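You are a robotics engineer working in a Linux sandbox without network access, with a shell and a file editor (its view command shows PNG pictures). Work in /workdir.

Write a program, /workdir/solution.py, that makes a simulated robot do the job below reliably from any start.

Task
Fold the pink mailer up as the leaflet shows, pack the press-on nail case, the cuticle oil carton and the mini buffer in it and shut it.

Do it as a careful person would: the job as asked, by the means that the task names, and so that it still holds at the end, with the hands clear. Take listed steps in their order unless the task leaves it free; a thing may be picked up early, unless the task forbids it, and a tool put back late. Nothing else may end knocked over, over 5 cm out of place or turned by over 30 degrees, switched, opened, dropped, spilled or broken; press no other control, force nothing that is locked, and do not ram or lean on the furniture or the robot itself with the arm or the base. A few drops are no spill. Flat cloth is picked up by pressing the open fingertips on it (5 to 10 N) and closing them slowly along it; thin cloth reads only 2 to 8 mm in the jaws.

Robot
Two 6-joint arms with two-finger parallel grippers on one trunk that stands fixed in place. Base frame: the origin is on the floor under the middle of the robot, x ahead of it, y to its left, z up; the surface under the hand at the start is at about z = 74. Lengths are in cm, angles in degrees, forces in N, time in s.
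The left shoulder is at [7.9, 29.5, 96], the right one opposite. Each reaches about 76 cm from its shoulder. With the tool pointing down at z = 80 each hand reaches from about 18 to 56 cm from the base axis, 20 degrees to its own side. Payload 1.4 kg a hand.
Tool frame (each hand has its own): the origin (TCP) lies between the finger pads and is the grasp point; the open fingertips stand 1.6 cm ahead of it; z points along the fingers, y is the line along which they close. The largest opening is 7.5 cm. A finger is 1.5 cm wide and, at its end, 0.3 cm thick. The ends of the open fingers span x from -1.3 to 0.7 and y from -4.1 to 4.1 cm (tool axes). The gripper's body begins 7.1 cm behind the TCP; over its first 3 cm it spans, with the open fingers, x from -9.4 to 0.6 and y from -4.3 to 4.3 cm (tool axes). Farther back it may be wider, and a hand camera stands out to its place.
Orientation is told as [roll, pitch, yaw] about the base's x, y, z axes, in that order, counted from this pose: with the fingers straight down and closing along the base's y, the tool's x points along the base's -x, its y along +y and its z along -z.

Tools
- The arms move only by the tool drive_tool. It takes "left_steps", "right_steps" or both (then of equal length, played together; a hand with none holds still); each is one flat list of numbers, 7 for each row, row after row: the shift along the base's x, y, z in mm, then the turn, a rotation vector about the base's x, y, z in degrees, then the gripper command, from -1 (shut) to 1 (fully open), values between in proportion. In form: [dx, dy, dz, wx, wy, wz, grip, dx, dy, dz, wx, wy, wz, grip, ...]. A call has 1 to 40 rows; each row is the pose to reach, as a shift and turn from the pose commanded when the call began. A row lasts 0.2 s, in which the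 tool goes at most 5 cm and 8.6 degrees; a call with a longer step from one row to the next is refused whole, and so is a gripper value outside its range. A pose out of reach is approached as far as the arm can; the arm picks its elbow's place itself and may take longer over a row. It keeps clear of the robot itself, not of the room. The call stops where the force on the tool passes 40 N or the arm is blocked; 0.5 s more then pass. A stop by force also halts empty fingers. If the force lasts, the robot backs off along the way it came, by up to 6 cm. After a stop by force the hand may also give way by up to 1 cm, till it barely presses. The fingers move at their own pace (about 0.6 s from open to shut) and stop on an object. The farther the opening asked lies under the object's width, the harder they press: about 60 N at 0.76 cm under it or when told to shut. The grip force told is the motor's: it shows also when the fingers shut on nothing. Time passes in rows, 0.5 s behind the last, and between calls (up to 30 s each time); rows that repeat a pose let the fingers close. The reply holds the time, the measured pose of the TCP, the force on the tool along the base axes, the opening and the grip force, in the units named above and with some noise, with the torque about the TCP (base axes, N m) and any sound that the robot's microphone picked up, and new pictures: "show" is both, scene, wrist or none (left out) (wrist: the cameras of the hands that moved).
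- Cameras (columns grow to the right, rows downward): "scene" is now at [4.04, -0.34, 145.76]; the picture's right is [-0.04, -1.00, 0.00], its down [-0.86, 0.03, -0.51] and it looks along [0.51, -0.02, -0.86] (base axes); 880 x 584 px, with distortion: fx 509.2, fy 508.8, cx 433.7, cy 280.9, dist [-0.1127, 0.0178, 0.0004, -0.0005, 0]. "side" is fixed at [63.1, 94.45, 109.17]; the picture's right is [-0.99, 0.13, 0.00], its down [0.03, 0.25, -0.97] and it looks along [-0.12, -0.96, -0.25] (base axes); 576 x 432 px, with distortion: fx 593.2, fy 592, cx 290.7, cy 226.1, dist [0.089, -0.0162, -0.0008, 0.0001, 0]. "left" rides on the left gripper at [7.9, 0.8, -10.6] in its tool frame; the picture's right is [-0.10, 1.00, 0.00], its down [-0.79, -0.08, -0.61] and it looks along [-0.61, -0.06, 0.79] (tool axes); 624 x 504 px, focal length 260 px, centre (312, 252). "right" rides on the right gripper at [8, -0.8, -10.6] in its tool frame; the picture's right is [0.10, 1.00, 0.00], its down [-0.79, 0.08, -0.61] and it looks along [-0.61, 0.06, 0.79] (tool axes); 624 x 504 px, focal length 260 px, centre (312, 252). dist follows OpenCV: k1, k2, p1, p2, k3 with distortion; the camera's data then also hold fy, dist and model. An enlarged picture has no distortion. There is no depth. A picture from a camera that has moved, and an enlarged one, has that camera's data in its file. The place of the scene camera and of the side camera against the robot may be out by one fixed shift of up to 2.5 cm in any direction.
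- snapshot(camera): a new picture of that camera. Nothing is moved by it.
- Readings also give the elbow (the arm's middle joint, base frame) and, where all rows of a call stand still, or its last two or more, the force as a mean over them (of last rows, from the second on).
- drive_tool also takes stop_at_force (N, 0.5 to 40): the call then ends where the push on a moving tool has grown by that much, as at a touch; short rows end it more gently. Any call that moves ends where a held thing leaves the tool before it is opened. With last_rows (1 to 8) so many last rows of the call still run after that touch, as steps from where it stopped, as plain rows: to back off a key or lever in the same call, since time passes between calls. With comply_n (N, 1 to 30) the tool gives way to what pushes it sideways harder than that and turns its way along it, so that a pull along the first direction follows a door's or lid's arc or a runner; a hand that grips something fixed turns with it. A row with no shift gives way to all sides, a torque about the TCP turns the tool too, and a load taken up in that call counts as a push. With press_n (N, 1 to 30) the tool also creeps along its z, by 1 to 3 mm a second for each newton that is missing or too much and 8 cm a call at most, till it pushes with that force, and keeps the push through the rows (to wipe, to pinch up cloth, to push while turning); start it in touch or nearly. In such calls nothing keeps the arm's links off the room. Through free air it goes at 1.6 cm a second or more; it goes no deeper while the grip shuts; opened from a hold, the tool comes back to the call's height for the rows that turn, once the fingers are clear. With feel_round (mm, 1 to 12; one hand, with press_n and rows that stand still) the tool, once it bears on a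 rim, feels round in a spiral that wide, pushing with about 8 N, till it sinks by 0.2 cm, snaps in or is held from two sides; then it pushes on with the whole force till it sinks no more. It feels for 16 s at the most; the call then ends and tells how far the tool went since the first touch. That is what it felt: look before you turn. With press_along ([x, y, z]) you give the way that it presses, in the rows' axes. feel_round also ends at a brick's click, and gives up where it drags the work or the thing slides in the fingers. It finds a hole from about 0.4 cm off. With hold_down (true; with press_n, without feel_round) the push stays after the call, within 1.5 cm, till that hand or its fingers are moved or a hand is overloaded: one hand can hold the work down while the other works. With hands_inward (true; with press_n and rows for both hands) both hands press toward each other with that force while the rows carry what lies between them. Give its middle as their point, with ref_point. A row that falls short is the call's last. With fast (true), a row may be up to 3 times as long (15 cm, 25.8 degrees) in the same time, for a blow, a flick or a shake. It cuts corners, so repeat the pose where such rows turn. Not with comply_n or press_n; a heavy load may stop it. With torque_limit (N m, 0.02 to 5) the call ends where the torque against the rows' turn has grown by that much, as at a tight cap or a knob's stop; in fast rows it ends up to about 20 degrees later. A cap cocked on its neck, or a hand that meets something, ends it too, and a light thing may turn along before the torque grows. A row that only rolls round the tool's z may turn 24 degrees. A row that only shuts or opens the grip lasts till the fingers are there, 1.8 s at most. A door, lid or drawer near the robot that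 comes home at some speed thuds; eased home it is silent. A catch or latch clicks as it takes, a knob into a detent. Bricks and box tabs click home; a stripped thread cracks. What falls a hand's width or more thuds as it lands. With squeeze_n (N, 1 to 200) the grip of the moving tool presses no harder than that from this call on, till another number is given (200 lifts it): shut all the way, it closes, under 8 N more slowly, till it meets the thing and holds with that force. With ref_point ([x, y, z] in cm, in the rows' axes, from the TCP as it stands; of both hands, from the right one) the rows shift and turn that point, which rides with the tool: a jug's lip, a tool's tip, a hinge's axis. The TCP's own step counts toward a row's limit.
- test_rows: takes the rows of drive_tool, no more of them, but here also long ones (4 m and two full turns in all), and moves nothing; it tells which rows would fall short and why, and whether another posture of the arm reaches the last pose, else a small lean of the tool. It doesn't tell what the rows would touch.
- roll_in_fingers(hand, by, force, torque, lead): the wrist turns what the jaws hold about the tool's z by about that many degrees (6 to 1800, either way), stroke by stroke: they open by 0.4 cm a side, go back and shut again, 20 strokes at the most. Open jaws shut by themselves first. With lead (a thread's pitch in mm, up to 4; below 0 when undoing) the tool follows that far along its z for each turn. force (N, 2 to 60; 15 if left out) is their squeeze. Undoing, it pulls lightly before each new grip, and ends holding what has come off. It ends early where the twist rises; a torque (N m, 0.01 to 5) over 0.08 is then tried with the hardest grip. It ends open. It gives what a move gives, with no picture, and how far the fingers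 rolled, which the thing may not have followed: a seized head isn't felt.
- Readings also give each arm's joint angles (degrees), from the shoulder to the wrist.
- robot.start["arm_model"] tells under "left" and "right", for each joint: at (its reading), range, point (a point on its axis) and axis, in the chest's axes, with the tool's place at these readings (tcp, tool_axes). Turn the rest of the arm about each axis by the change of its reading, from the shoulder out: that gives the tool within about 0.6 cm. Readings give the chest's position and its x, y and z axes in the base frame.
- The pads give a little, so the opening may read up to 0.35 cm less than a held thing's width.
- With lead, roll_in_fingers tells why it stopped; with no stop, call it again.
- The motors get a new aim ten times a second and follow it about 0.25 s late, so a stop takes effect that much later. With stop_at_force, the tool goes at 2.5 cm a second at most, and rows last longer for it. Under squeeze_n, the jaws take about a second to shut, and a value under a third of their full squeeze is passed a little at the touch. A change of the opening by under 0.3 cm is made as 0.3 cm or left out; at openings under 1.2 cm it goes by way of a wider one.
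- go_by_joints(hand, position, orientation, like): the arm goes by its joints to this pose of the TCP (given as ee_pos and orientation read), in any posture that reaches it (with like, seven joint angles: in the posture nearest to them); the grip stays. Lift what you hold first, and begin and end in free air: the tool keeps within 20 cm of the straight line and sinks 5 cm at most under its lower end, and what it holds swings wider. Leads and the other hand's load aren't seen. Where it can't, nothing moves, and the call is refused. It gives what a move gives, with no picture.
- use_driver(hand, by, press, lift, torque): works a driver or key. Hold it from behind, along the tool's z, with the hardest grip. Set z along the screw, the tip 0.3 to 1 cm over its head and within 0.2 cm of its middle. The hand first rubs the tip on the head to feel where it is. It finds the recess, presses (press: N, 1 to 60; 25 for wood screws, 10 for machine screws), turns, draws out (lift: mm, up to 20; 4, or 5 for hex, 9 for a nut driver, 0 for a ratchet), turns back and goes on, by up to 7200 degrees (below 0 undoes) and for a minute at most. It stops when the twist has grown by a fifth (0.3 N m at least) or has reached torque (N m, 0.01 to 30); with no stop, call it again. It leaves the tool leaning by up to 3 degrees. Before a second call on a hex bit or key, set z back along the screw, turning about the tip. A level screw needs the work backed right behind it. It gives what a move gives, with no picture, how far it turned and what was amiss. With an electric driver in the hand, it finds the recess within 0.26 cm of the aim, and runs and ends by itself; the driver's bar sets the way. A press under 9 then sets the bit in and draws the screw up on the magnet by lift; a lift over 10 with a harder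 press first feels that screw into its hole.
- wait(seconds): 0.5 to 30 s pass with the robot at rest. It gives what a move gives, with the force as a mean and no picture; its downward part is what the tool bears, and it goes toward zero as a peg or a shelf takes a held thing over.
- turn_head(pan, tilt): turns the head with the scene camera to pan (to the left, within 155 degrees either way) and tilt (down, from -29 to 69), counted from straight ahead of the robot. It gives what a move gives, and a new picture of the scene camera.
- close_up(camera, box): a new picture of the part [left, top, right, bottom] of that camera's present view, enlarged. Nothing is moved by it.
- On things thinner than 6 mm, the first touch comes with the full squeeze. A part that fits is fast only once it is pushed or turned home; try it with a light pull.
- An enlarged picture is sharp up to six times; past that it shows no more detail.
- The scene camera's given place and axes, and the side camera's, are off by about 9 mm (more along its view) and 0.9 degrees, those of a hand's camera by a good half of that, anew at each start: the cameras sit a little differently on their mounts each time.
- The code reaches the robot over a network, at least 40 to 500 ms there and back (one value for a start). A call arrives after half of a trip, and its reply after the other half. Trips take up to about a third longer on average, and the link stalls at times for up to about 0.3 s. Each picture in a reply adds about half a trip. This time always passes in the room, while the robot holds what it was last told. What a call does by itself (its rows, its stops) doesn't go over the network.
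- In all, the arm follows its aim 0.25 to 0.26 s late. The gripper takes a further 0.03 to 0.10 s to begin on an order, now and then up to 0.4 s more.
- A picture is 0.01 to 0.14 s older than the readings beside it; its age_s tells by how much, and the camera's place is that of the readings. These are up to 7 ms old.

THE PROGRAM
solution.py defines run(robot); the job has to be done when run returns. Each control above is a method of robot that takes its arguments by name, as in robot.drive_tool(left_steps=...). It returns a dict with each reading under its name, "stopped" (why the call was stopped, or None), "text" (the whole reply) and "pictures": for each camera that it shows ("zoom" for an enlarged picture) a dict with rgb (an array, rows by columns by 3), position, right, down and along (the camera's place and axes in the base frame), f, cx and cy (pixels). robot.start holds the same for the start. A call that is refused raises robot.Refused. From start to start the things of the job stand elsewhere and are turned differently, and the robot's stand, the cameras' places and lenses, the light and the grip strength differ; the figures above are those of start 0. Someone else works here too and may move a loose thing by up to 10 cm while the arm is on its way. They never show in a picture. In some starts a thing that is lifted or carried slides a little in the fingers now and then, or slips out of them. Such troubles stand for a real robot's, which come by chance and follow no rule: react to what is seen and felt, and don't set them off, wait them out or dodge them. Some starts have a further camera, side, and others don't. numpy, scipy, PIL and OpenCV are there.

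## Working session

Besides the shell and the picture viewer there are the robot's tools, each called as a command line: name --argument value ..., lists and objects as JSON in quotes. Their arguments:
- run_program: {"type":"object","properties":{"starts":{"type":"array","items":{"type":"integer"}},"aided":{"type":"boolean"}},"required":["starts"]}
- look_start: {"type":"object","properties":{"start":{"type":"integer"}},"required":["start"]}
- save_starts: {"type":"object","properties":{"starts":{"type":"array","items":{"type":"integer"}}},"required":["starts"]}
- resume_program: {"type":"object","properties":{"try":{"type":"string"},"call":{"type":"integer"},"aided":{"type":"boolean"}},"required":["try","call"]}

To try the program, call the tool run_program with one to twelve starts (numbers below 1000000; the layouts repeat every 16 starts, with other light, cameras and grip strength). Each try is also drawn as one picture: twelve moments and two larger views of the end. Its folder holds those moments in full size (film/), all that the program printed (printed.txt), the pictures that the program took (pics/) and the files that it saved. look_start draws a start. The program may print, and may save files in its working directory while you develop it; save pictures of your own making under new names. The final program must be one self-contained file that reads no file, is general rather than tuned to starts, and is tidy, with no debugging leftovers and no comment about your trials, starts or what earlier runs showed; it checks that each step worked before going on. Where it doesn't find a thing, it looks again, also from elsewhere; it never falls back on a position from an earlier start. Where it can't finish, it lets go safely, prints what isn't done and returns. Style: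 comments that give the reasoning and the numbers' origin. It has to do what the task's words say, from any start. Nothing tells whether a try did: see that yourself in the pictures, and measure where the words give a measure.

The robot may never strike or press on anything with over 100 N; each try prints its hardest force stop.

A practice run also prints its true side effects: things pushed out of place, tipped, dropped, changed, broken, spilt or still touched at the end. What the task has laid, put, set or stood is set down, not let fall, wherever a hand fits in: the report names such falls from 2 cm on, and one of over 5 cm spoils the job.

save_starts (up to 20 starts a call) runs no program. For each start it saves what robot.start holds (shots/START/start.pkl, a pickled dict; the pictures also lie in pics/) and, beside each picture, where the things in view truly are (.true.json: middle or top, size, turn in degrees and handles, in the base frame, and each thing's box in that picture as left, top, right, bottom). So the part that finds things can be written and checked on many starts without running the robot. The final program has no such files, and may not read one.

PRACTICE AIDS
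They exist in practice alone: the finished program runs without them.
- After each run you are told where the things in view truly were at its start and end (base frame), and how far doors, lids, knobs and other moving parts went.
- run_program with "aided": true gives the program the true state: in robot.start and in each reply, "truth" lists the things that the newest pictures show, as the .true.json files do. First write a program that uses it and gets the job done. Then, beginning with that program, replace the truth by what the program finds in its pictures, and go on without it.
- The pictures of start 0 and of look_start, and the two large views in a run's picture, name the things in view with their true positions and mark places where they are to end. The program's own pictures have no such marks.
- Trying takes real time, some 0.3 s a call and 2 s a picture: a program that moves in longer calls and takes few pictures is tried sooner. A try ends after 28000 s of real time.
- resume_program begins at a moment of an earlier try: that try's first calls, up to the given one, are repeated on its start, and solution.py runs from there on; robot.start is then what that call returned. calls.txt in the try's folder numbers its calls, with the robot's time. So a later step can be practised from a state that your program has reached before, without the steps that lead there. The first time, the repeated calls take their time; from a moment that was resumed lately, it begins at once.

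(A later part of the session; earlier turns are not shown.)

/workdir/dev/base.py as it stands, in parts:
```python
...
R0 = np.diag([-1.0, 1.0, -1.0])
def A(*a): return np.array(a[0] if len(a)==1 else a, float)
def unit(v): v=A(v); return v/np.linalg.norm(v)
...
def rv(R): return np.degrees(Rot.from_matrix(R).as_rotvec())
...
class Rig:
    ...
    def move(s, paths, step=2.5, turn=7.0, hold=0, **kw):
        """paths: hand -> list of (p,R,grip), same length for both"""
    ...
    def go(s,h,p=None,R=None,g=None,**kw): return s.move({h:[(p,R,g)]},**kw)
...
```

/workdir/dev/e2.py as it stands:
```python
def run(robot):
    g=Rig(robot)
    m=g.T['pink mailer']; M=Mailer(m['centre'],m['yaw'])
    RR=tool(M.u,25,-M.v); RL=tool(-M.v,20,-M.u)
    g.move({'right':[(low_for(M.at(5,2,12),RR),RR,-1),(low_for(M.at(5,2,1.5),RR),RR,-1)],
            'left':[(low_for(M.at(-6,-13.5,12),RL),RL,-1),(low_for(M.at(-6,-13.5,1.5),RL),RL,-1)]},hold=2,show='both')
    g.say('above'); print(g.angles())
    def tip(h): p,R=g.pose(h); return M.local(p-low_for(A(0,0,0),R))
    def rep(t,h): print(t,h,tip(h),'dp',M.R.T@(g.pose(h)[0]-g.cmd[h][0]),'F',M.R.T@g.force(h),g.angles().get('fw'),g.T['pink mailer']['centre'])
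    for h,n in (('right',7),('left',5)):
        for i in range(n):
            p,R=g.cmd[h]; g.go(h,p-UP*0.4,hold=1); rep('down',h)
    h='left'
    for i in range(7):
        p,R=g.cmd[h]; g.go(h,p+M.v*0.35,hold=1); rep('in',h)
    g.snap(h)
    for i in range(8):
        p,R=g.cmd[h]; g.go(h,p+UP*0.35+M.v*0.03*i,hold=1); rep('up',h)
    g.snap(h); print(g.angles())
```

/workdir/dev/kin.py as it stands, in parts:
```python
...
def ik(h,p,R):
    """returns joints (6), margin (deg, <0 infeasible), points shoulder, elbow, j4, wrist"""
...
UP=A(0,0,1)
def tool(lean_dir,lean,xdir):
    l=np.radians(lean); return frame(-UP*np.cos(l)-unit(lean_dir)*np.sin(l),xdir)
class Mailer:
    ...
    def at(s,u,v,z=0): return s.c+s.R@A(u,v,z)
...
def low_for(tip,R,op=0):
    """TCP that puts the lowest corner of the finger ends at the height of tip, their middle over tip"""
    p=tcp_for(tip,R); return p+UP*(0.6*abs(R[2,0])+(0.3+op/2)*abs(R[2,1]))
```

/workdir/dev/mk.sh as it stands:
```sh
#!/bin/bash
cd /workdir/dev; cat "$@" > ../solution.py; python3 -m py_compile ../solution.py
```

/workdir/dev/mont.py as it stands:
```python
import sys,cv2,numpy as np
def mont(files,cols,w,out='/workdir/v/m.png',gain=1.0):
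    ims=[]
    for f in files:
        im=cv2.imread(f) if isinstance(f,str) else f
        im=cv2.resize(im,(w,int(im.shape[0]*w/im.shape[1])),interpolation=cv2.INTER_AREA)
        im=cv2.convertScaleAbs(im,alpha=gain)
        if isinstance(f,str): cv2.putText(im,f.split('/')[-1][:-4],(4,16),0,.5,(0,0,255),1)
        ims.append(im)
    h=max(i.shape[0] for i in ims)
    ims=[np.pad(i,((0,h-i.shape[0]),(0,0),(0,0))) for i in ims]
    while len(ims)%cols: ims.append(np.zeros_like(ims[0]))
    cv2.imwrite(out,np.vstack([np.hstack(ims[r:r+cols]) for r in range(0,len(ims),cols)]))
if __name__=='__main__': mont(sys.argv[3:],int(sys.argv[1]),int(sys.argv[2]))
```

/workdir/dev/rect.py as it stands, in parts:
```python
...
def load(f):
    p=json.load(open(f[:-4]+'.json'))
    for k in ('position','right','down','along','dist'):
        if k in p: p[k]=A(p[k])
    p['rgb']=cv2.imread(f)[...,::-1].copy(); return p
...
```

run_program --starts '[12]' --aided true

```text
start 12: the program ran to its end; ended at 42 s after 30 calls; force stops 0; side effects: none; picture: runs/006_start12/film.png
truly, at the start (base frame, cm): pink mailer middle [37.9, -7.5, 74.1], turned -111.0 degrees; press-on nail case middle [72.3, 16.5, 75.2], turned -54.0 degrees; pink mailer inside top [38.2, -7.6, 74.3], turned -111.0 degrees; cuticle oil carton middle [66.5, 12.3, 75.2], turned -54.0 degrees; mini buffer middle [61.9, 9.1, 75.2], turned -54.0 degrees; pink mailer front wall middle [29.5, -4.2, 74.1], turned to 0.0 degrees (shut 90.0, open 0.0); pink mailer right front ear middle [25.2, -15.5, 74.1], turned to -0.0 degrees (shut 90.0, open 0.0); pink mailer right outer wall middle [33.2, -19.6, 74.1], turned to -0.0 degrees (shut 90.0, open 0.0); pink mailer right wall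 top middle [31.9, -22.8, 74.1], turned to 0.0 degrees (shut 90.0, open 0.0); pink mailer left front ear middle [33.9, 7.1, 74.1], turned to -0.0 degrees (shut 90.0, open 0.0); pink mailer left inner wall middle [45.1, 11.1, 74.1], turned to 0.0 degrees (shut 90.0, open 0.0); pink mailer back wall middle [46.3, -10.7, 74.1], turned to -0.0 degrees (shut 90.0, open 0.0); pink mailer left wall top middle [43.8, 7.9, 74.1], turned to 0.0 degrees (shut 90.0, open 0.0); pink mailer right back ear middle [41.8, -22.0, 74.1], turned to 0.0 degrees (shut 90.0, open 0.0); pink mailer right inner wall middle [30.7, -26.0, 74.1], turned to 0.0 degrees (shut 90.0, open 0.0); pink mailer left outer wall middle [42.6, 4.7, 74.1], turned to -0.0 degrees (shut 90.0, open 0.0)
truly, at the end (base frame, cm): pink mailer middle [37.9, -7.5, 74.1], turned -111.0 degrees; press-on nail case middle [72.3, 16.5, 75.2], turned -54.0 degrees; pink mailer inside top [38.2, -7.6, 74.3], turned -111.0 degrees; cuticle oil carton middle [66.5, 12.3, 75.2], turned -54.0 degrees; mini buffer middle [61.9, 9.1, 75.2], turned -54.0 degrees; pink mailer left front ear middle [33.9, 7.1, 74.1], turned to -0.0 degrees (shut 90.0, open 0.0); pink mailer right outer wall middle [33.2, -19.6, 74.1], turned to -0.0 degrees (shut 90.0, open 0.0); pink mailer back wall middle [46.3, -10.7, 74.1], turned to -0.0 degrees (shut 90.0, open 0.0); pink mailer right back ear middle [41.8, -22.0, 74.1], turned to 0.0 degrees (shut 90.0, open 0.0); pink mailer front wall middle [29.5, -4.2, 74.1], turned to 0.0 degrees (shut 90.0, open 0.0); pink mailer right wall top middle [31.9, -22.8, 74.1], turned to 0.0 degrees (shut 90.0, open 0.0); pink mailer left outer wall middle [42.6, 4.7, 74.1], turned to -0.0 degrees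 (shut 90.0, open 0.0); pink mailer right front ear middle [25.2, -15.5, 74.1], turned to -0.0 degrees (shut 90.0, open 0.0); pink mailer left wall top middle [43.8, 7.9, 74.1], turned to 0.0 degrees (shut 90.0, open 0.0); pink mailer right inner wall middle [30.7, -26.0, 74.1], turned to 0.0 degrees (shut 90.0, open 0.0); pink mailer lid middle [54.6, -14.0, 74.1], turned to -0.0 degrees (shut 90.0, open 0.0)
truly, parts that move: pink mailer front wall turns from 90 (shut) to 0 (open) degrees: 0 at the start, 0 to 0 on the way, 0 at the end; pink mailer right front ear turns from 90 (shut) to 0 (open) degrees: -0 at the start, -0 to -0 on the way, -0 at the end; pink mailer right outer wall turns from 90 (shut) to 0 (open) degrees: -0 at the start, -0 to -0 on the way, -0 at the end; pink mailer right wall top turns from 90 (shut) to 0 (open) degrees: 0 at the start, 0 to 0 on the way, 0 at the end; pink mailer left front ear turns from 90 (shut) to 0 (open) degrees: -0 at the start, -0 to -0 on the way, -0 at the end; pink mailer left inner wall turns from 90 (shut) to 0 (open) degrees: 0 at the start, 0 to 0 on the way, 0 at the end; pink mailer back wall turns from 90 (shut) to 0 (open) degrees: -0 at the start, -0 to -0 on the way, -0 at the end; pink mailer left wall top turns from 90 (shut) to 0 (open) degrees: 0 at the start, 0 to 0 on the way, 0 at the end
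9, -7.5, 74.1]
down right [4.77 2.39 4.76] dp [-0.2   0.28  0.1 ] F [-0.47 -0.72  3.2 ] 0.0 [37.9, -7.5, 74.1]
down right [4.76 2.35 4.36] dp [-0.21  0.23  0.1 ] F [-0.9  0.4  2.4] 0.0 [37.9, -7.5, 74.1]
down right [4.77 2.37 4.04] dp [-0.2   0.24  0.18] F [-1.08 -0.52  3.3 ] 0.0 [37.9, -7.5, 74.1]
down right [4.79 2.35 3.53] dp [-0.18  0.23  0.07] F [-1.2  -0.78  3.3 ] 0.0 [37.9, -7.5, 74.1]
down left [ -5.56 -13.24   7.04] dp [0.06 0.09 0.26] F [-0.31  0.52  3.2 ] 0.0 [37.9, -7.5, 74.1]
down left [ -5.63 -13.33   6.51] dp [-0.    0.01  0.13] F [-0.1  -0.57  3.  ] 0.0 [37.9, -7.5, 74.1]
down left [ -5.61 -13.29   6.22] dp [0.01 0.05 0.24] F [ 0.57 -0.1   2.8 ] 0.0 [37.9, -7.5, 74.1]
down left [ -5.61 -13.32   5.87] dp [0.02 0.02 0.29] F [0.03 0.76 3.1 ] 0.0 [37.9, -7.5, 74.1]
down left [ -5.58 -13.31   5.44] dp [0.04 0.03 0.26] F [0.06 0.13 3.8 ] 0.0 [37.9, -7.5, 74.1]
in left [ -5.81 -13.3    5.11] dp [-0.18 -0.3  -0.07] F [-0.34 -1.63  2.8 ] 0.0 [37.9, -7.5, 74.1]
in left [ -5.97 -13.32   4.88] dp [-0.32 -0.66 -0.31] F [-1.19 -3.88  3.4 ] 0.0 [37.9, -7.5, 74.1]
in left [ -6.2  -13.29   4.59] dp [-0.54 -0.98 -0.6 ] F [-1.68 -5.68  2.1 ] 0.0 [37.9, -7.5, 74.1]
in left [ -6.1  -12.83   4.68] dp [-0.45 -0.88 -0.51] F [-3.61 -4.82  1.6 ] 0.0 [37.9, -7.5, 74.1]
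in left [ -6.04 -12.45   4.74] dp [-0.4  -0.85 -0.45] F [-3.73 -5.07  1.3 ] 0.0 [37.9, -7.5, 74.1]
in left [ -6.   -11.99   4.81] dp [-0.36 -0.75 -0.38] F [-3.97 -4.74  1.  ] 0.0 [37.9, -7.5, 74.1]
in left [ -5.96 -11.5    4.92] dp [-0.32 -0.62 -0.27] F [-3.5  -5.95  0.7 ] 0.0 [37.9, -7.5, 74.1]
up left [ -5.89 -11.4    5.03] dp [-0.25 -0.52 -0.51] F [-2.72 -4.9  -1.  ] 0.0 [37.9, -7.5, 74.1]
up left [ -5.94 -11.38   5.17] dp [-0.3  -0.53 -0.72] F [-2.63 -3.47  0.9 ] 0.0 [37.9, -7.5, 74.1]
up left [ -6.13 -11.53   5.21] dp [-0.47 -0.72 -1.03] F [-1.37 -3.96 -1.3 ] 0.0 [37.9, -7.5, 74.1]
up left [ -6.06 -11.41   5.46] dp [-0.4  -0.69 -1.13] F [-1.42 -1.61 -2.  ] 0.0 [37.9, -7.5, 74.1]
up left [ -6.16 -11.43   5.59] dp [-0.49 -0.82 -1.34] F [-0.71 -1.77 -2.5 ] 0.0 [37.9, -7.5, 74.1]
up left [ -6.23 -11.27   5.78] dp [-0.56 -0.81 -1.5 ] F [-0.4 -2.3 -2.9] 0.0 [37.9, -7.5, 74.1]
up left [ -6.35 -11.21   5.94] dp [-0.67 -0.92 -1.69] F [ 0.57 -1.49 -3.7 ] 0.0 [37.9, -7.5, 74.1]
up left [ -6.27 -10.94   6.27] dp [-0.59 -0.86 -1.71] F [ 0.53 -0.55 -4.8 ] 0.0 [37.9, -7.5, 74.1]
{'fw': 0.0, 'rfe': -0.0, 'row': -0.0, 'rwt': 0.0, 'lfe': -0.0, 'bw': -0.0, 'lwt': 0.0, 'rbe': 0.0, 'riw': 0.0, 'low': -0.0, 'l': -0.0}
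```

```bash
cd /workdir; head -8 runs/006_start12/printed.txt | cut -c1-520; grep -n '>>' runs/006_start12/printed.txt | cut -c1-400; python3 dev/mont.py 3 520 $(ls runs/006_start12/pics/*png | sed -n 5,10p)
```

```text
   >> left hand out of reach, approached as far as the arm can: row 19 (row 19: the arm would meet the robot's body; short by 1.0 cm and 0.0 degrees)
above t=4.8 | l p=[26.97  2.75 82.8 ] dp=[0. 0. 0.] dr=[0. 0. 0.] F=[1.3 0.2 2.6] o=0.0 | r p=[ 37.83 -13.52  81.85] dp=[0. 0. 0.] dr=[0. 0. 0.] F=[1.2 0.4 2.9] o=0.0
{'fw': 0.0, 'rfe': -0.0, 'row': -0.0, 'rwt': 0.0, 'lfe': -0.0, 'bw': -0.0, 'lwt': 0.0, 'rbe': 0.0, 'riw': 0.0, 'low': -0.0, 'l': -0.0}
down right [4.81 2.26 6.01] dp [-0.16  0.14  0.15] F [-0.56 -0.22  3.1 ] 0.0 [37.9, -7.5, 74.1]
down right [4.8  2.32 5.59] dp [-0.17  0.2   0.13] F [-1.38 -0.31  3.2 ] 0.0 [37.9, -7.5, 74.1]
down right [4.76 2.37 5.18] dp [-0.21  0.25  0.12] F [-1.31 -1.04  3.1 ] 0.0 [37.9, -7.5, 74.1]
down right [4.77 2.39 4.76] dp [-0.2   0.28  0.1 ] F [-0.47 -0.72  3.2 ] 0.0 [37.9, -7.5, 74.1]
down right [4.76 2.35 4.36] dp [-0.21  0.23  0.1 ] F [-0.9  0.4  2.4] 0.0 [37.9, -7.5, 74.1]
1:   >> left hand out of reach, approached as far as the arm can: row 19 (row 19: the arm would meet the robot's body; short by 1.0 cm and 0.0 degrees)
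```

```bash
cd /workdir/dev; cat > e3.py <<'E'
def run(robot):
    g=Rig(robot)
    g.move({'left':[(A(15,55,100),R0,1)],'right':[(A(40,-25,100),R0,-1)]},hold=2)
    rng=np.random.default_rng(0); out=[]
    while len(out)<160:
        a=rng.uniform(0,2*np.pi); b=rng.uniform(0,2*np.pi); lean=rng.uniform(0,60) if len(out)>20 else 0
        R=tool([np.cos(a),np.sin(a),0],lean,[np.cos(b),np.sin(b),0])
        y=rng.uniform(-25,15); z=rng.uniform(75,84) if rng.random()<.75 else rng.uniform(84,100)
        xs=np.arange(45,15,-0.8)
        ms=[ik('right',A(x,y,z),R)[1] for x in xs]
        if min(ms[:28])<3: continue
        p0,Ra=g.cmd['right']
        rows=[float(v) for x in xs for v in (*((A(x,y,z)-p0)*10),*rv(R@Ra.T),-1)]
        try: r=robot.test_rows(right_steps=rows)
        except robot.Refused as e: print('refused',e); continue
        out.append((R,y,z,xs,r['text']))
        if len(out)<4: print(r['text'], [k for k in r])
    pickle.dump(out,open('probe.pkl','wb'))
E
./mk.sh base.py kin.py e3.py
```

```text
(no output)
```

run_program --starts '[9]' --aided true

```text
start 9: the program ran to its end; ended at 28 s after 161 calls; force stops 0; side effects: none; picture: runs/007_start9/film.png
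truly, at the start (base frame, cm): pink mailer middle [48.3, -21.2, 74.1], turned -88.0 degrees; press-on nail case middle [44.1, 24.9, 75.2], turned 4.0 degrees; pink mailer inside top [48.7, -21.2, 74.3], turned -88.0 degrees; cuticle oil carton middle [44.6, 17.7, 75.2], turned 4.0 degrees; mini buffer middle [45.0, 12.2, 75.2], turned 4.0 degrees; pink mailer left front ear middle [39.0, -9.4, 74.1], turned to -0.0 degrees (shut 90.0, open 0.0); pink mailer front wall middle [39.2, -21.5, 74.1], turned to 0.0 degrees (shut 90.0, open 0.0); pink mailer left outer wall middle [47.9, -8.2, 74.1], turned to -0.0 degrees (shut 90.0, open 0.0); pink mailer left wall top middle [47.8, -4.7, 74.1], turned to 0.0 degrees (shut 90.0, open 0.0); pink mailer left inner wall middle [47.6, -1.3, 74.1], turned to 0.0 degrees (shut 90.0, open 0.0); pink mailer right front ear middle [39.7, -33.6, 74.1], turned to -0.0 degrees (shut 90.0, open 0.0); pink mailer left back ear middle [56.8, -8.8, 74.1], turned to 0.0 degrees (shut 90.0, open 0.0); pink mailer back wall middle [57.3, -20.9, 74.1], turned to -0.0 degrees (shut 90.0, open 0.0); pink mailer right outer wall middle [48.7, -34.2, 74.1], turned to -0.0 degrees (shut 90.0, open 0.0); pink mailer right wall top middle [48.8, -37.7, 74.1], turned to 0.0 degrees (shut 90.0, open 0.0); pink mailer right back ear middle [57.5, -33.1, 74.1], turned to 0.0 degrees (shut 90.0, open 0.0)
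truly, at the end (base frame, cm): pink mailer middle [48.3, -21.2, 74.1], turned -88.0 degrees; press-on nail case middle [44.1, 24.9, 75.2], turned 4.0 degrees; pink mailer inside top [48.7, -21.2, 74.3], turned -88.0 degrees; cuticle oil carton middle [44.6, 17.7, 75.2], turned 4.0 degrees; mini buffer middle [45.0, 12.2, 75.2], turned 4.0 degrees; pink mailer front wall middle [39.2, -21.5, 74.1], turned to 0.0 degrees (shut 90.0, open 0.0); pink mailer right front ear middle [39.7, -33.6, 74.1], turned to -0.0 degrees (shut 90.0, open 0.0); pink mailer right outer wall middle [48.7, -34.2, 74.1], turned to -0.0 degrees (shut 90.0, open 0.0); pink mailer right wall top middle [48.8, -37.7, 74.1], turned to 0.0 degrees (shut 90.0, open 0.0); pink mailer left front ear middle [39.0, -9.4, 74.1], turned to -0.0 degrees (shut 90.0, open 0.0); pink mailer back wall middle [57.3, -20.9, 74.1], turned to -0.0 degrees (shut 90.0, open 0.0); pink mailer right inner wall middle [48.9, -41.1, 74.1], turned to 0.0 degrees (shut 90.0, open 0.0); pink mailer left outer wall middle [47.9, -8.2, 74.1], turned to -0.0 degrees (shut 90.0, open 0.0); pink mailer right back ear middle [57.5, -33.1, 74.1], turned to 0.0 degrees (shut 90.0, open 0.0); pink mailer left wall top middle [47.8, -4.7, 74.1], turned to 0.0 degrees (shut 90.0, open 0.0); pink mailer left back ear middle [56.8, -8.8, 74.1], turned to 0.0 degrees (shut 90.0, open 0.0)
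truly, parts that move: pink mailer left front ear turns from 90 (shut) to 0 (open) degrees: -0 at the start, -0 to -0 on the way, -0 at the end; pink mailer front wall turns from 90 (shut) to 0 (open) degrees: 0 at the start, 0 to 0 on the way, 0 at the end; pink mailer left outer wall turns from 90 (shut) to 0 (open) degrees: -0 at the start, -0 to -0 on the way, -0 at the end; pink mailer left wall top turns from 90 (shut) to 0 (open) degrees: 0 at the start, 0 to 0 on the way, 0 at the end; pink mailer left inner wall turns from 90 (shut) to 0 (open) degrees: 0 at the start, 0 to 0 on the way, 0 at the end; pink mailer right front ear turns from 90 (shut) to 0 (open) degrees: -0 at the start, -0 to -0 on the way, -0 at the end; pink mailer left back ear turns from 90 (shut) to 0 (open) degrees: 0 at the start, 0 to 0 on the way, 0 at the end; pink mailer back wall turns from 90 (shut) to 0 (open) degrees: -0 at the start, -0 to -0 on the way, -0 at the end
right hand would fall short: row 36, 37, 38 (row 36: the arm would meet the robot's body; short by 1.1 cm and 0.0 degrees; no clear posture reaches the last pose from here) ['stopped', 'text', 'right hand would fall short', 'truth', 'pictures']
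right hand would fall short: row 27, 28, 29, 30, 31, 32, 33, 34, 35, 36, 37, 38 (row 27: the arm would meet the robot's body; short by 0.9 cm and 0.0 degrees; no clear posture reaches the last pose from here) ['stopped', 'text', 'right hand would fall short', 'truth', 'pictures']
right hand would fall short: row 35, 36, 37, 38 (row 35: the arm would meet the robot's body; short by 0.5 cm and 0.0 degrees; no clear posture reaches the last pose from here) ['stopped', 'text', 'right hand would fall short', 'truth', 'pictures']
```

```bash
cd /workdir/dev; cat >> kin.py <<'E'
def hand_spheres(h,p,R,op=0):
    """rough cover of hand, wrist and forearm: rows x,y,z,r"""
    q,m,(S,E,J4,W)=ik(h,p,R)
    L=[(0,s*op/2,0.9,0.7) for s in (-1,1)]+[(-1,s*(op/2+.3),-1.6,1.6) for s in (-1,1)]
    L+=[(x,s*(op/2+1),-4.8,1.4) for s in (-1,1) for x in (-0.6,-3,-5.5)]+[(-8.5,s*(op/2+1),-5.8,1) for s in (-1,1)]
    L+=[(x,y,-7.6,1.4) for x in (-0.7,-4.4,-8.5) for y in (-3,0,3)]
    L+=[(-4.4,0,z,3) for z in (-10,-12.5,-15,-17.5)]+[(8.5,0.8*(1 if h=='left' else -1),-12.0,1.6),(5,0,-12.4,.6),(2,0,-12.4,.6)]
    L=A(L); P=p+L[:,:3]@R.T
    d=unit(W-J4); n=unit(np.cross(J4-S,E-S)); out=np.cross(n,d); out=out*np.sign(np.cross(UP,W-S)@np.cross(d,out)+1e-9)*-1
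    X=[(*(W+out*5.5),3.2),(*(J4+out*4),3.2),(*J4,4)]+[(*(J4+(E-J4)*t),4) for t in (.25,.5,.75,1)]
    return np.r_[np.c_[P,L[:,3]],A(X)]
E
cat > t.py <<'E'
from base import *
import re
exec(open('kin.py').read())
from scipy.optimize import least_squares
D=[]
for R,y,z,xs,t in pickle.load(open('../runs/007_start9/probe.pkl','rb')):
    m=re.search(r"\(row (\d+): ([^;]*); short by ([\d.]+) cm",t)
    if not m or 'body' not in m[2]: continue
    x=xs[int(m[1])-1]+0.4
    if int(m[1])==1: continue
    D.append((R,A(x,y,z),hand_spheres('right',A(x,y,z),R)))
print(len(D))
def dist(b,S,cam=True):
    lo=A(-50,-50,b[1]);hi=A(b[0],50,b[2])
    d=np.linalg.norm(np.maximum(0,np.maximum(lo-S[:,:3],S[:,:3]-hi)),axis=1)-S[:,3]
    return d
f=lambda b:A([dist(b,S).min()-b[3] for R,p,S in D])
r=least_squares(f,[17,84,89,1],loss='soft_l1',f_scale=.5); print(r.x,np.percentile(r.fun,[2,10,25,50,75,90,98]))
for (R,p,S),e in zip(D,r.fun):
    if abs(e)>1.0: print(p,e.round(1),dist(r.x,S).argmin(),S[dist(r.x,S).argmin()])
E
python3 t.py
```

```text
141
[17.83 78.26 89.82 -1.53] [-1.47 -0.37 -0.07 -0.05  0.13  0.14  2.77]
[ 19.8  -23.39  80.12] 1.2 14 [ 18.91 -20.44  87.72   1.4 ]
[ 18.2  -23.16  92.36] 2.7 0 [ 18.54 -23.18  91.53   0.7 ]
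[31.8  12.9  82.51] -1.5 23 [17.38 14.49 88.34  3.  ]
[29.4   1.89 79.88] -1.1 23 [18.17  8.78 88.29  3.  ]
[15.8  -9.27 94.89] 5.4 0 [16.51 -9.46 94.36  0.7 ]
[ 16.6  -23.66  92.99] 3.2 0 [ 16.54 -23.35  92.15   0.7 ]
[ 24.6  -18.44  75.31] -1.5 23 [ 17.59 -15.28  88.92   3.  ]
[34.2  11.8  75.68] -1.9 30 [18.43  2.07 89.83  4.  ]
[ 18.2  -23.75  84.67] 1.0 4 [ 18.75 -26.07  89.     1.4 ]
[ 24.6  -21.39  76.15] -1.5 23 [ 17.43 -14.97  88.47   3.  ]
[28.6  14.87 79.64] -1.5 23 [16.58 15.54 89.62  3.  ]
[ 29.4  -10.86  82.93] -1.5 22 [17.7  -7.23 87.99  3.  ]
[ 15.8  -24.35  93.01] 3.2 0 [ 16.04 -24.19  92.15   0.7 ]
```

```bash
cd /workdir/dev; cat >> t.py <<'E'
print('---')
def dist(b,S):
    lo=A(-50,-50,b[1]);hi=A(b[0],50,b[2])
    q=np.maximum(lo-S[:,:3],S[:,:3]-hi)
    return np.linalg.norm(np.maximum(0,q),axis=1)+np.minimum(0,q.max(1))-S[:,3]
r=least_squares(f,[15,84,89,1],loss='soft_l1',f_scale=.5,bounds=([10,70,85,0],[20,88,95,4])); print(r.x,np.percentile(r.fun,[2,10,25,50,75,90,98]))
idx=A([dist(r.x,S).argmin() for R,p,S in D])
for i in np.unique(idx): print(i,(idx==i).sum(),np.sort(r.fun[idx==i]).round(1))
E
python3 t.py | sed -n '/---/,$p'
```

```text
---
[15.3  79.47 85.42  0.81] [-0.62 -0.41 -0.24 -0.03  0.23  0.51  5.28]
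0.0 17 [-0.3 -0.2 -0.2 -0.2 -0.2 -0.2 -0.   0.1  0.2  0.4  0.5  0.5  1.3  5.3  5.3  5.4  7.5]
2.0 4 [-0.5 -0.3  0.2  1.9]
3.0 7 [-0.8 -0.5 -0.1  0.1  0.2  0.2  0.4]
4.0 4 [-0.3 -0.2  0.3  0.6]
6.0 1 [-0.2]
7.0 5 [0.  0.2 0.2 0.2 0.4]
8.0 1 [0.1]
9.0 3 [-0.1 -0.1  0.1]
11.0 1 [0.3]
12.0 19 [-0.6 -0.5 -0.4 -0.4 -0.4 -0.3 -0.3 -0.3 -0.2 -0.2 -0.1 -0.1 -0.  -0.   0.1  0.1  0.2  0.2  0.5]
14.0 17 [-0.6 -0.5 -0.3 -0.2 -0.2 -0.2 -0.1 -0.1 -0.1  0.   0.1  0.1  0.2  0.2  0.2  0.2  2.1]
15.0 1 [-0.2]
17.0 1 [0.7]
18.0 1 [-0.2]
20.0 23 [-0.5 -0.5 -0.5 -0.4 -0.4 -0.3 -0.3 -0.3 -0.3 -0.2 -0.1 -0.1 -0.1  0.   0.   0.   0.1  0.1  0.2  0.4  0.5  0.5  0.6]
22.0 4 [-0.3 -0.3 -0.   0. ]
23.0 2 [-0.2  0.3]
25.0 28 [-0.6 -0.4 -0.4 -0.3 -0.2 -0.2 -0.2 -0.2 -0.2 -0.1 -0.1 -0.  -0.  -0.  -0.   0.1  0.1  0.1  0.2  0.2  0.2  0.3  0.3  0.3  0.3  0.4  0.6  0.7]
27.0 1 [-0.3]
30.0 1 [0.6]
```

```bash
cd /workdir/dev; cat >> t.py <<'E'
print('===')
M=Mailer((37.9,-7.5),-111)
for h,R,u in (('left',tool(-M.v,20,-M.u),-6),('right',tool(-M.v,20,M.u),6)):
  for z in (12,8,7,1.5):
    p=low_for(M.at(u,-13.5,z),R); S=hand_spheres(h,p,R); d=dist(r.x,S); print(h,p,d.min(),d.argmin(),S[d.argmin()],ik(h,p,R)[:2])
for (R,p,S),e in zip(D,r.fun):
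    if abs(e)>1.0: print(p,e.round(1),ik('right',p,R)[0])
E
python3 t.py | sed -n '/===/,$p'
```

```text
===
left [26.94  3.14 87.61] 7.622258747054353 18 [18.83 -2.86 93.72  1.4 ] (array([ 64.09,  12.59, 118.02,  34.51, 103.51, -48.69]), np.float64(53.49055969239045))
left [26.94  3.14 83.61] 4.165707510397445 18 [18.83 -2.86 89.72  1.4 ] (array([ 64.09,  17.31, 122.46,  25.35, 103.51, -48.69]), np.float64(52.539857949935055))
left [26.94  3.14 82.61] 3.434365200253126 18 [18.83 -2.86 88.72  1.4 ] (array([ 64.09,  18.7 , 123.36,  23.06, 103.51, -48.69]), np.float64(51.640410620883486))
left [26.94  3.14 77.11] 2.130047348631209 18 [18.83 -2.86 83.22  1.4 ] (array([ 64.09,  27.68, 126.72,  10.71, 103.51, -48.69]), np.float64(48.27528162542255))
right [22.64 -8.07 87.61] 6.193776746561671 3 [22.22 -6.84 89.01  1.6 ] (array([ 65.32,  13.26, 116.54,  48.86, 109.96,  -3.92]), np.float64(39.1430744056078))
right [22.64 -8.07 83.61] 3.5899558842451813 14 [17.83 -5.47 89.72  1.4 ] (array([ 65.32,  17.84, 121.04,  39.78, 109.96,  -3.92]), np.float64(48.21611870085726))
right [22.64 -8.07 82.61] 2.758563036054286 14 [17.83 -5.47 88.72  1.4 ] (array([ 65.32,  19.18, 121.96,  37.52, 109.96,  -3.92]), np.float64(50.47777010599182))
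right [22.64 -8.07 77.11] 1.1266170899043684 14 [17.83 -5.47 83.22  1.4 ] (array([ 65.32,  27.93, 125.42,  25.32, 109.96,  -3.92]), np.float64(49.58415318140986))
[ 19.8  -23.39  80.12] 2.1 [ 26.57   0.6  149.53  29.87  90.    -3.42]
[ 18.2  -23.16  92.36] 5.4 [ 55.08 -35.17 143.33  59.55 108.71 -10.43]
[15.8  -9.27 94.89] 7.5 [ 95.45  15.61 113.96  76.23 139.69  19.7 ]
[ 18.2  -23.82  87.38] 1.9 [ 37.56 -59.04 161.59  55.66 113.26  87.21]
[ 16.6  -23.66  92.99] 5.3 [-17.08 -32.7  144.98  77.74  72.39  82.03]
[ 18.2  -23.75  84.67] 1.3 [  1.91  -9.9  149.07  44.74  75.29  22.39]
[ 15.8  -24.35  93.01] 5.3 [  1.2  -49.37 145.8   67.9   80.19  37.15]
```

```bash
cd /workdir/dev; cat > e3.py <<'E'
def run(robot):
    g=Rig(robot)
    m=g.T['pink mailer']; M=Mailer(m['centre'],m['yaw'])
    g.move({'right':[(A(15,-55,100),R0,1)],'left':[(A(40,25,100),R0,-1)]},hold=2)
    def probe(h,P,R,gr):
        p0,Ra=g.cmd[h]
        rows=[float(v) for p in P for v in (*((p-p0)*10),*rv(R@Ra.T),gr)]
        print(robot.test_rows(**{h+'_steps':rows})['text'][-200:])
    RL=tool(-M.v,20,-M.u)
    for gr in (-1,1):
        probe('left',[low_for(M.at(-6,-13.5,z),RL) for z in np.arange(12,0,-1)],RL,gr)
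        probe('left',[low_for(M.at(-6,v,1),RL) for v in np.arange(-1,-20,-1)],RL,gr)
        probe('left',[A(x,3,76) for x in np.arange(39,10,-1)],R0,gr)
    g.go('left',None,None,1,hold=3)
    for gr in (-1,1):
        probe('left',[low_for(M.at(-6,-13.5,z),RL) for z in np.arange(12,0,-1)],RL,gr)
        probe('left',[A(x,3,76) for x in np.arange(39,10,-1)],R0,gr)
E
./mk.sh base.py kin.py e3.py
```

```text
(no output)
```

run_program --starts '[12]' --aided true

```text
start 12: the program ran to its end; ended at 12 s after 12 calls; force stops 0; side effects: none; picture: runs/008_start12/film.png
truly, at the start (base frame, cm): pink mailer middle [37.9, -7.5, 74.1], turned -111.0 degrees; press-on nail case middle [72.3, 16.5, 75.2], turned -54.0 degrees; pink mailer inside top [38.2, -7.6, 74.3], turned -111.0 degrees; cuticle oil carton middle [66.5, 12.3, 75.2], turned -54.0 degrees; mini buffer middle [61.9, 9.1, 75.2], turned -54.0 degrees; pink mailer front wall middle [29.5, -4.2, 74.1], turned to 0.0 degrees (shut 90.0, open 0.0); pink mailer right front ear middle [25.2, -15.5, 74.1], turned to -0.0 degrees (shut 90.0, open 0.0); pink mailer right outer wall middle [33.2, -19.6, 74.1], turned to -0.0 degrees (shut 90.0, open 0.0); pink mailer right wall top middle [31.9, -22.8, 74.1], turned to 0.0 degrees (shut 90.0, open 0.0); pink mailer left front ear middle [33.9, 7.1, 74.1], turned to -0.0 degrees (shut 90.0, open 0.0); pink mailer left inner wall middle [45.1, 11.1, 74.1], turned to 0.0 degrees (shut 90.0, open 0.0); pink mailer back wall middle [46.3, -10.7, 74.1], turned to -0.0 degrees (shut 90.0, open 0.0); pink mailer left wall top middle [43.8, 7.9, 74.1], turned to 0.0 degrees (shut 90.0, open 0.0); pink mailer right back ear middle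 [41.8, -22.0, 74.1], turned to 0.0 degrees (shut 90.0, open 0.0); pink mailer right inner wall middle [30.7, -26.0, 74.1], turned to 0.0 degrees (shut 90.0, open 0.0); pink mailer left outer wall middle [42.6, 4.7, 74.1], turned to -0.0 degrees (shut 90.0, open 0.0)
truly, at the end (base frame, cm): pink mailer middle [37.9, -7.5, 74.1], turned -111.0 degrees; press-on nail case middle [72.3, 16.5, 75.2], turned -54.0 degrees; pink mailer inside top [38.2, -7.6, 74.3], turned -111.0 degrees; cuticle oil carton middle [66.5, 12.3, 75.2], turned -54.0 degrees; mini buffer middle [61.9, 9.1, 75.2], turned -54.0 degrees; pink mailer left inner wall middle [45.1, 11.1, 74.1], turned to 0.0 degrees (shut 90.0, open 0.0); pink mailer left wall top middle [43.8, 7.9, 74.1], turned to 0.0 degrees (shut 90.0, open 0.0); pink mailer left front ear middle [33.9, 7.1, 74.1], turned to -0.0 degrees (shut 90.0, open 0.0); pink mailer left outer wall middle [42.6, 4.7, 74.1], turned to -0.0 degrees (shut 90.0, open 0.0); pink mailer left back ear middle [50.6, 0.6, 74.1], turned to 0.0 degrees (shut 90.0, open 0.0); cream order tray middle [67.4, 13.0, 74.6], turned -54.0 degrees; pink mailer front wall middle [29.5, -4.2, 74.1], turned to 0.0 degrees (shut 90.0, open 0.0); pink mailer right inner wall middle [30.7, -26.0, 74.1], turned to 0.0 degrees (shut 90.0, open 0.0); pink mailer left lid wing middle [58.7, -3.7, 74.1], turned to 0.0 degrees (shut 90.0, open 0.0); pink mailer back wall middle [46.3, -10.7, 74.1], turned to -0.0 degrees (shut 90.0, open 0.0); pink mailer right wall top middle [31.9, -22.8, 74.1], turned to 0.0 degrees (shut 90.0, open 0.0)
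truly, parts that move: pink mailer front wall turns from 90 (shut) to 0 (open) degrees: 0 at the start, 0 to 0 on the way, 0 at the end; pink mailer right front ear turns from 90 (shut) to 0 (open) degrees: -0 at the start, -0 to -0 on the way, -0 at the end; pink mailer right outer wall turns from 90 (shut) to 0 (open) degrees: -0 at the start, -0 to -0 on the way, -0 at the end; pink mailer right wall top turns from 90 (shut) to 0 (open) degrees: 0 at the start, 0 to 0 on the way, 0 at the end; pink mailer left front ear turns from 90 (shut) to 0 (open) degrees: -0 at the start, -0 to -0 on the way, -0 at the end; pink mailer left inner wall turns from 90 (shut) to 0 (open) degrees: 0 at the start, 0 to 0 on the way, 0 at the end; pink mailer back wall turns from 90 (shut) to 0 (open) degrees: -0 at the start, -0 to -0 on the way, -0 at the end; pink mailer left wall top turns from 90 (shut) to 0 (open) degrees: 0 at the start, 0 to 0 on the way, 0 at the end
every row is in reach
the arm would meet the robot's body; short by 0.4 cm and 0.0 degrees; no clear posture reaches the last pose from here; it does with the tool turned by [-11.0, 27.0, -7.0] degrees about the base axes)
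left hand would fall short: row 24, 25, 26, 27, 28, 29 (row 24: the arm would meet the robot's body; short by 1.1 cm and 0.0 degrees; no clear posture reaches the last pose from here)
every row is in reach
the arm would meet the robot's body; short by 0.4 cm and 0.0 degrees; no clear posture reaches the last pose from here; it does with the tool turned by [-11.0, 27.0, -7.0] degrees about the base axes)
left hand would fall short: row 24, 25, 26, 27, 28, 29 (row 24: the arm would meet the robot's body; short by 1.1 cm and 0.0 degrees; no clear posture reaches the last pose from here)
7: the arm would meet the robot's body; short by 1.1 cm and 0.0 degrees; no clear posture reaches the last pose from here; it does with the tool turned by [5.0, 14.0, 0.0] degrees about the base axes)
left hand would fall short: row 24, 25, 26, 27, 28, 29 (row 24: the arm would meet the robot's body; short by 1.1 cm and 0.0 degrees; no clear posture reaches the last pose from here)
7: the arm would meet the robot's body; short by 1.1 cm and 0.0 degrees; no clear posture reaches the last pose from here; it does with the tool turned by [5.0, 14.0, 0.0] degrees about the base axes)
left hand would fall short: row 24, 25, 26, 27, 28, 29 (row 24: the arm would meet the robot's body; short by 1.1 cm and 0.0 degrees; no clear posture reaches the last pose from here)
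```

```bash
cd /workdir/dev
python3 - <<'E'
s=open('e2.py').read()
s=s.replace("    g.move({'right':[(low_for(M.at(5,2,12)","    g.move({h:[(None,None,-1)] for h in ('left','right')},hold=2)\n    g.move({'right':[(low_for(M.at(5,2,12)")
s=s.replace("for i in range(7):\n        p,R=g.cmd[h]; g.go(h,p+M.v*0.35","for i in range(8):\n        p,R=g.cmd[h]; g.go(h,p+M.v*0.4")
open('e2.py','w').write(s)
E
./mk.sh base.py kin.py e2.py
```

```text
(no output)
```

run_program --starts '[12]' --aided true

```text
start 12: the program ran to its end; ended at 46 s after 32 calls; force stops 0; side effects: nail mailer is still touched; picture: runs/009_start12/film.png
truly, at the start (base frame, cm): pink mailer middle [37.9, -7.5, 74.1], turned -111.0 degrees; press-on nail case middle [72.3, 16.5, 75.2], turned -54.0 degrees; pink mailer inside top [38.2, -7.6, 74.3], turned -111.0 degrees; cuticle oil carton middle [66.5, 12.3, 75.2], turned -54.0 degrees; mini buffer middle [61.9, 9.1, 75.2], turned -54.0 degrees; pink mailer front wall middle [29.5, -4.2, 74.1], turned to 0.0 degrees (shut 90.0, open 0.0); pink mailer right front ear middle [25.2, -15.5, 74.1], turned to -0.0 degrees (shut 90.0, open 0.0); pink mailer right outer wall middle [33.2, -19.6, 74.1], turned to -0.0 degrees (shut 90.0, open 0.0); pink mailer right wall top middle [31.9, -22.8, 74.1], turned to 0.0 degrees (shut 90.0, open 0.0); pink mailer left front ear middle [33.9, 7.1, 74.1], turned to -0.0 degrees (shut 90.0, open 0.0); pink mailer left inner wall middle [45.1, 11.1, 74.1], turned to 0.0 degrees (shut 90.0, open 0.0); pink mailer back wall middle [46.3, -10.7, 74.1], turned to -0.0 degrees (shut 90.0, open 0.0); pink mailer left wall top middle [43.8, 7.9, 74.1], turned to 0.0 degrees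 (shut 90.0, open 0.0); pink mailer right back ear middle [41.8, -22.0, 74.1], turned to 0.0 degrees (shut 90.0, open 0.0); pink mailer right inner wall middle [30.7, -26.0, 74.1], turned to 0.0 degrees (shut 90.0, open 0.0); pink mailer left outer wall middle [42.6, 4.7, 74.1], turned to -0.0 degrees (shut 90.0, open 0.0)
truly, at the end (base frame, cm): pink mailer middle [38.8, -7.3, 74.1], turned -115.0 degrees; press-on nail case middle [72.3, 16.5, 75.2], turned -54.0 degrees; pink mailer inside top [39.1, -7.4, 74.3], turned -115.0 degrees; cuticle oil carton middle [66.5, 12.3, 75.2], turned -54.0 degrees; mini buffer middle [61.9, 9.1, 75.2], turned -54.0 degrees; pink mailer left front ear middle [35.9, 7.5, 74.2], turned to 0.0 degrees (shut 90.0, open 0.0); pink mailer front wall middle [30.6, -3.4, 74.1], turned to -0.0 degrees (shut 90.0, open 0.0); pink mailer right outer wall middle [33.2, -19.0, 74.2], turned to 0.0 degrees (shut 90.0, open 0.0); pink mailer back wall middle [47.0, -11.1, 74.1], turned to -0.0 degrees (shut 90.0, open 0.0); pink mailer right back ear middle [41.6, -22.0, 74.2], turned to 0.0 degrees (shut 90.0, open 0.0); pink mailer right wall top middle [31.7, -22.1, 74.2], turned to -0.0 degrees (shut 90.0, open 0.0); pink mailer right front ear middle [25.5, -14.4, 74.2], turned to 0.0 degrees (shut 90.0, open 0.0); pink mailer left outer wall middle [44.3, 4.5, 74.2], turned to 0.0 degrees (shut 90.0, open 0.0); pink mailer right inner wall middle [30.2, -25.2, 74.2], turned to -0.0 degrees (shut 90.0, open 0.0); pink mailer left wall top middle [45.8, 7.6, 74.2], turned to -0.0 degrees (shut 90.0, open 0.0); pink mailer lid middle [55.0, -15.0, 74.1], turned to 0.0 degrees (shut 90.0, open 0.0)
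truly, parts that move: pink mailer front wall turns from 90 (shut) to 0 (open) degrees: 0 at the start, 0 to 0 on the way, -0 at the end; pink mailer right front ear turns from 90 (shut) to 0 (open) degrees: -0 at the start, -0 to -0 on the way, 0 at the end; pink mailer right outer wall turns from 90 (shut) to 0 (open) degrees: -0 at the start, -0 to -0 on the way, 0 at the end; pink mailer right wall top turns from 90 (shut) to 0 (open) degrees: 0 at the start, 0 to 0 on the way, -0 at the end; pink mailer left front ear turns from 90 (shut) to 0 (open) degrees: -0 at the start, -0 to -0 on the way, 0 at the end; pink mailer left inner wall turns from 90 (shut) to 0 (open) degrees: 0 at the start, 0 to 0 on the way, 0 at the end; pink mailer back wall turns from 90 (shut) to 0 (open) degrees: -0 at the start, -0 to -0 on the way, -0 at the end; pink mailer left wall top turns from 90 (shut) to 0 (open) degrees: 0 at the start, 0 to 0 on the way, -0 at the end
[4.73 2.31 0.11] dp [-0.28  0.29  0.62] F [0.16 0.7  3.7 ] 0.0 [37.9, -7.5, 74.2]
down right [4.71 2.35 0.06] dp [-0.29  0.32  0.97] F [ 0.27 -0.97  6.3 ] 0.0 [37.9, -7.5, 74.1]
down right [4.68 2.33 0.01] dp [-0.31  0.32  1.31] F [ 2.47 -0.02  7.7 ] 0.0 [37.9, -7.5, 74.1]
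down left [ -5.6  -13.46   1.7 ] dp [0.37 0.05 0.61] F [-1.31 -1.04  3.4 ] 0.0 [37.9, -7.5, 74.1]
down left [ -5.49 -13.35   1.42] dp [0.48 0.16 0.73] F [0.73 0.6  3.2 ] 0.0 [37.9, -7.5, 74.1]
down left [ -5.49 -13.31   0.99] dp [0.48 0.2  0.7 ] F [0.06 0.13 3.6 ] 0.0 [37.9, -7.5, 74.1]
down left [ -5.49 -13.33   0.61] dp [0.48 0.18 0.72] F [ 1.64 -0.65  6.  ] 0.0 [37.9, -7.4, 74.1]
down left [ -5.54 -13.31   0.58] dp [0.44 0.19 1.09] F [-0.43 -1.67  8.7 ] 0.0 [37.9, -7.4, 74.1]
in left [ -5.65 -13.25   0.56] dp [ 0.32 -0.14  1.07] F [-1.43 -4.08 10.4 ] 0.0 [37.9, -7.4, 74.1]
in left [ -5.69 -13.22   0.54] dp [ 0.29 -0.51  1.05] F [-2.68 -8.64 11.1 ] 0.0 [37.9, -7.4, 74.1]
in left [ -5.75 -13.19   0.54] dp [ 0.25 -0.88  1.04] F [-1.66 -9.63 11.5 ] 0.0 [37.9, -7.4, 74.1]
in left [ -5.81 -13.17   0.53] dp [ 0.2  -1.23  1.03] F [ -1.19 -11.7   13.5 ] 0.0 [37.9, -7.4, 74.1]
in left [ -5.85 -13.13   0.51] dp [ 0.16 -1.59  1.02] F [ -1.09 -11.67  12.1 ] 0.0 [37.9, -7.4, 74.1]
in left [ -5.9  -13.1    0.51] dp [ 0.12 -1.93  1.02] F [ -0.66 -11.39  12.5 ] 0.0 [37.9, -7.4, 74.1]
in left [ -5.93 -13.09   0.48] dp [ 0.09 -2.3   1.  ] F [ -0.14 -12.48  14.1 ] 0.0 [37.9, -7.4, 74.1]
in left [ -5.96 -13.06   0.47] dp [ 0.07 -2.65  0.99] F [  0.22 -14.8   14.7 ] 0.0 [37.9, -7.4, 74.1]
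up left [ -5.95 -13.04   0.49] dp [ 0.08 -2.63  0.66] F [  0.88 -12.62  13.5 ] 0.0 [37.9, -7.4, 74.1]
up left [ -5.94 -13.03   0.53] dp [ 0.08 -2.65  0.35] F [  0.65 -10.35  10.4 ] 0.0 [37.9, -7.4, 74.1]
up left [ -6.06 -12.1    0.64] dp [-0.05 -1.81  0.1 ] F [-1.43 -6.33  5.2 ] 0.0 [38.2, -7.3, 74.1]
up left [ -6.34 -11.67   0.71] dp [-0.34 -1.48 -0.18] F [-3.61 -4.28  1.6 ] 0.0 [38.5, -7.3, 74.1]
up left [ -6.21 -11.48   0.82] dp [-0.21 -1.41 -0.42] F [-2.12 -4.24  1.5 ] 0.0 [38.7, -7.3, 74.1]
up left [ -6.17 -11.02   1.08] dp [-0.16 -1.12 -0.52] F [-1.38 -3.1  -1.5 ] -0.0 [38.8, -7.3, 74.1]
up left [ -6.01 -10.64   1.29] dp [-0.02 -0.93 -0.65] F [-1.32 -3.83 -1.  ] -0.0 [38.8, -7.3, 74.1]
up left [ -5.96 -10.26   1.52] dp [ 0.03 -0.77 -0.77] F [-0.75 -3.07 -2.3 ] -0.0 [38.8, -7.3, 74.1]
{'fw': -0.0, 'rfe': 0.0, 'row': 0.0, 'rwt': -0.0, 'lfe': 0.0, 'bw': -0.0, 'lwt': -0.0, 'rbe': 0.0, 'riw': -0.0, 'low': 0.0, 'l': 0.0}
```

```bash
cd /workdir; ls runs/009_start12/pics/*png; python3 - <<'E'
import cv2,glob,sys
sys.path.insert(0,'dev'); import mont
fs=sorted(glob.glob('runs/009_start12/pics/*left.png'))[1:]
mont.mont([cv2.imread(f)[130:330,200:420] for f in fs],3,500)
E
```

```text
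runs/009_start12/pics/000_left.png
runs/009_start12/pics/000_right.png
runs/009_start12/pics/000_scene.png
runs/009_start12/pics/000_side.png
runs/009_start12/pics/002_left.png
runs/009_start12/pics/002_right.png
runs/009_start12/pics/002_scene.png
runs/009_start12/pics/028_left.png
runs/009_start12/pics/039_left.png
```

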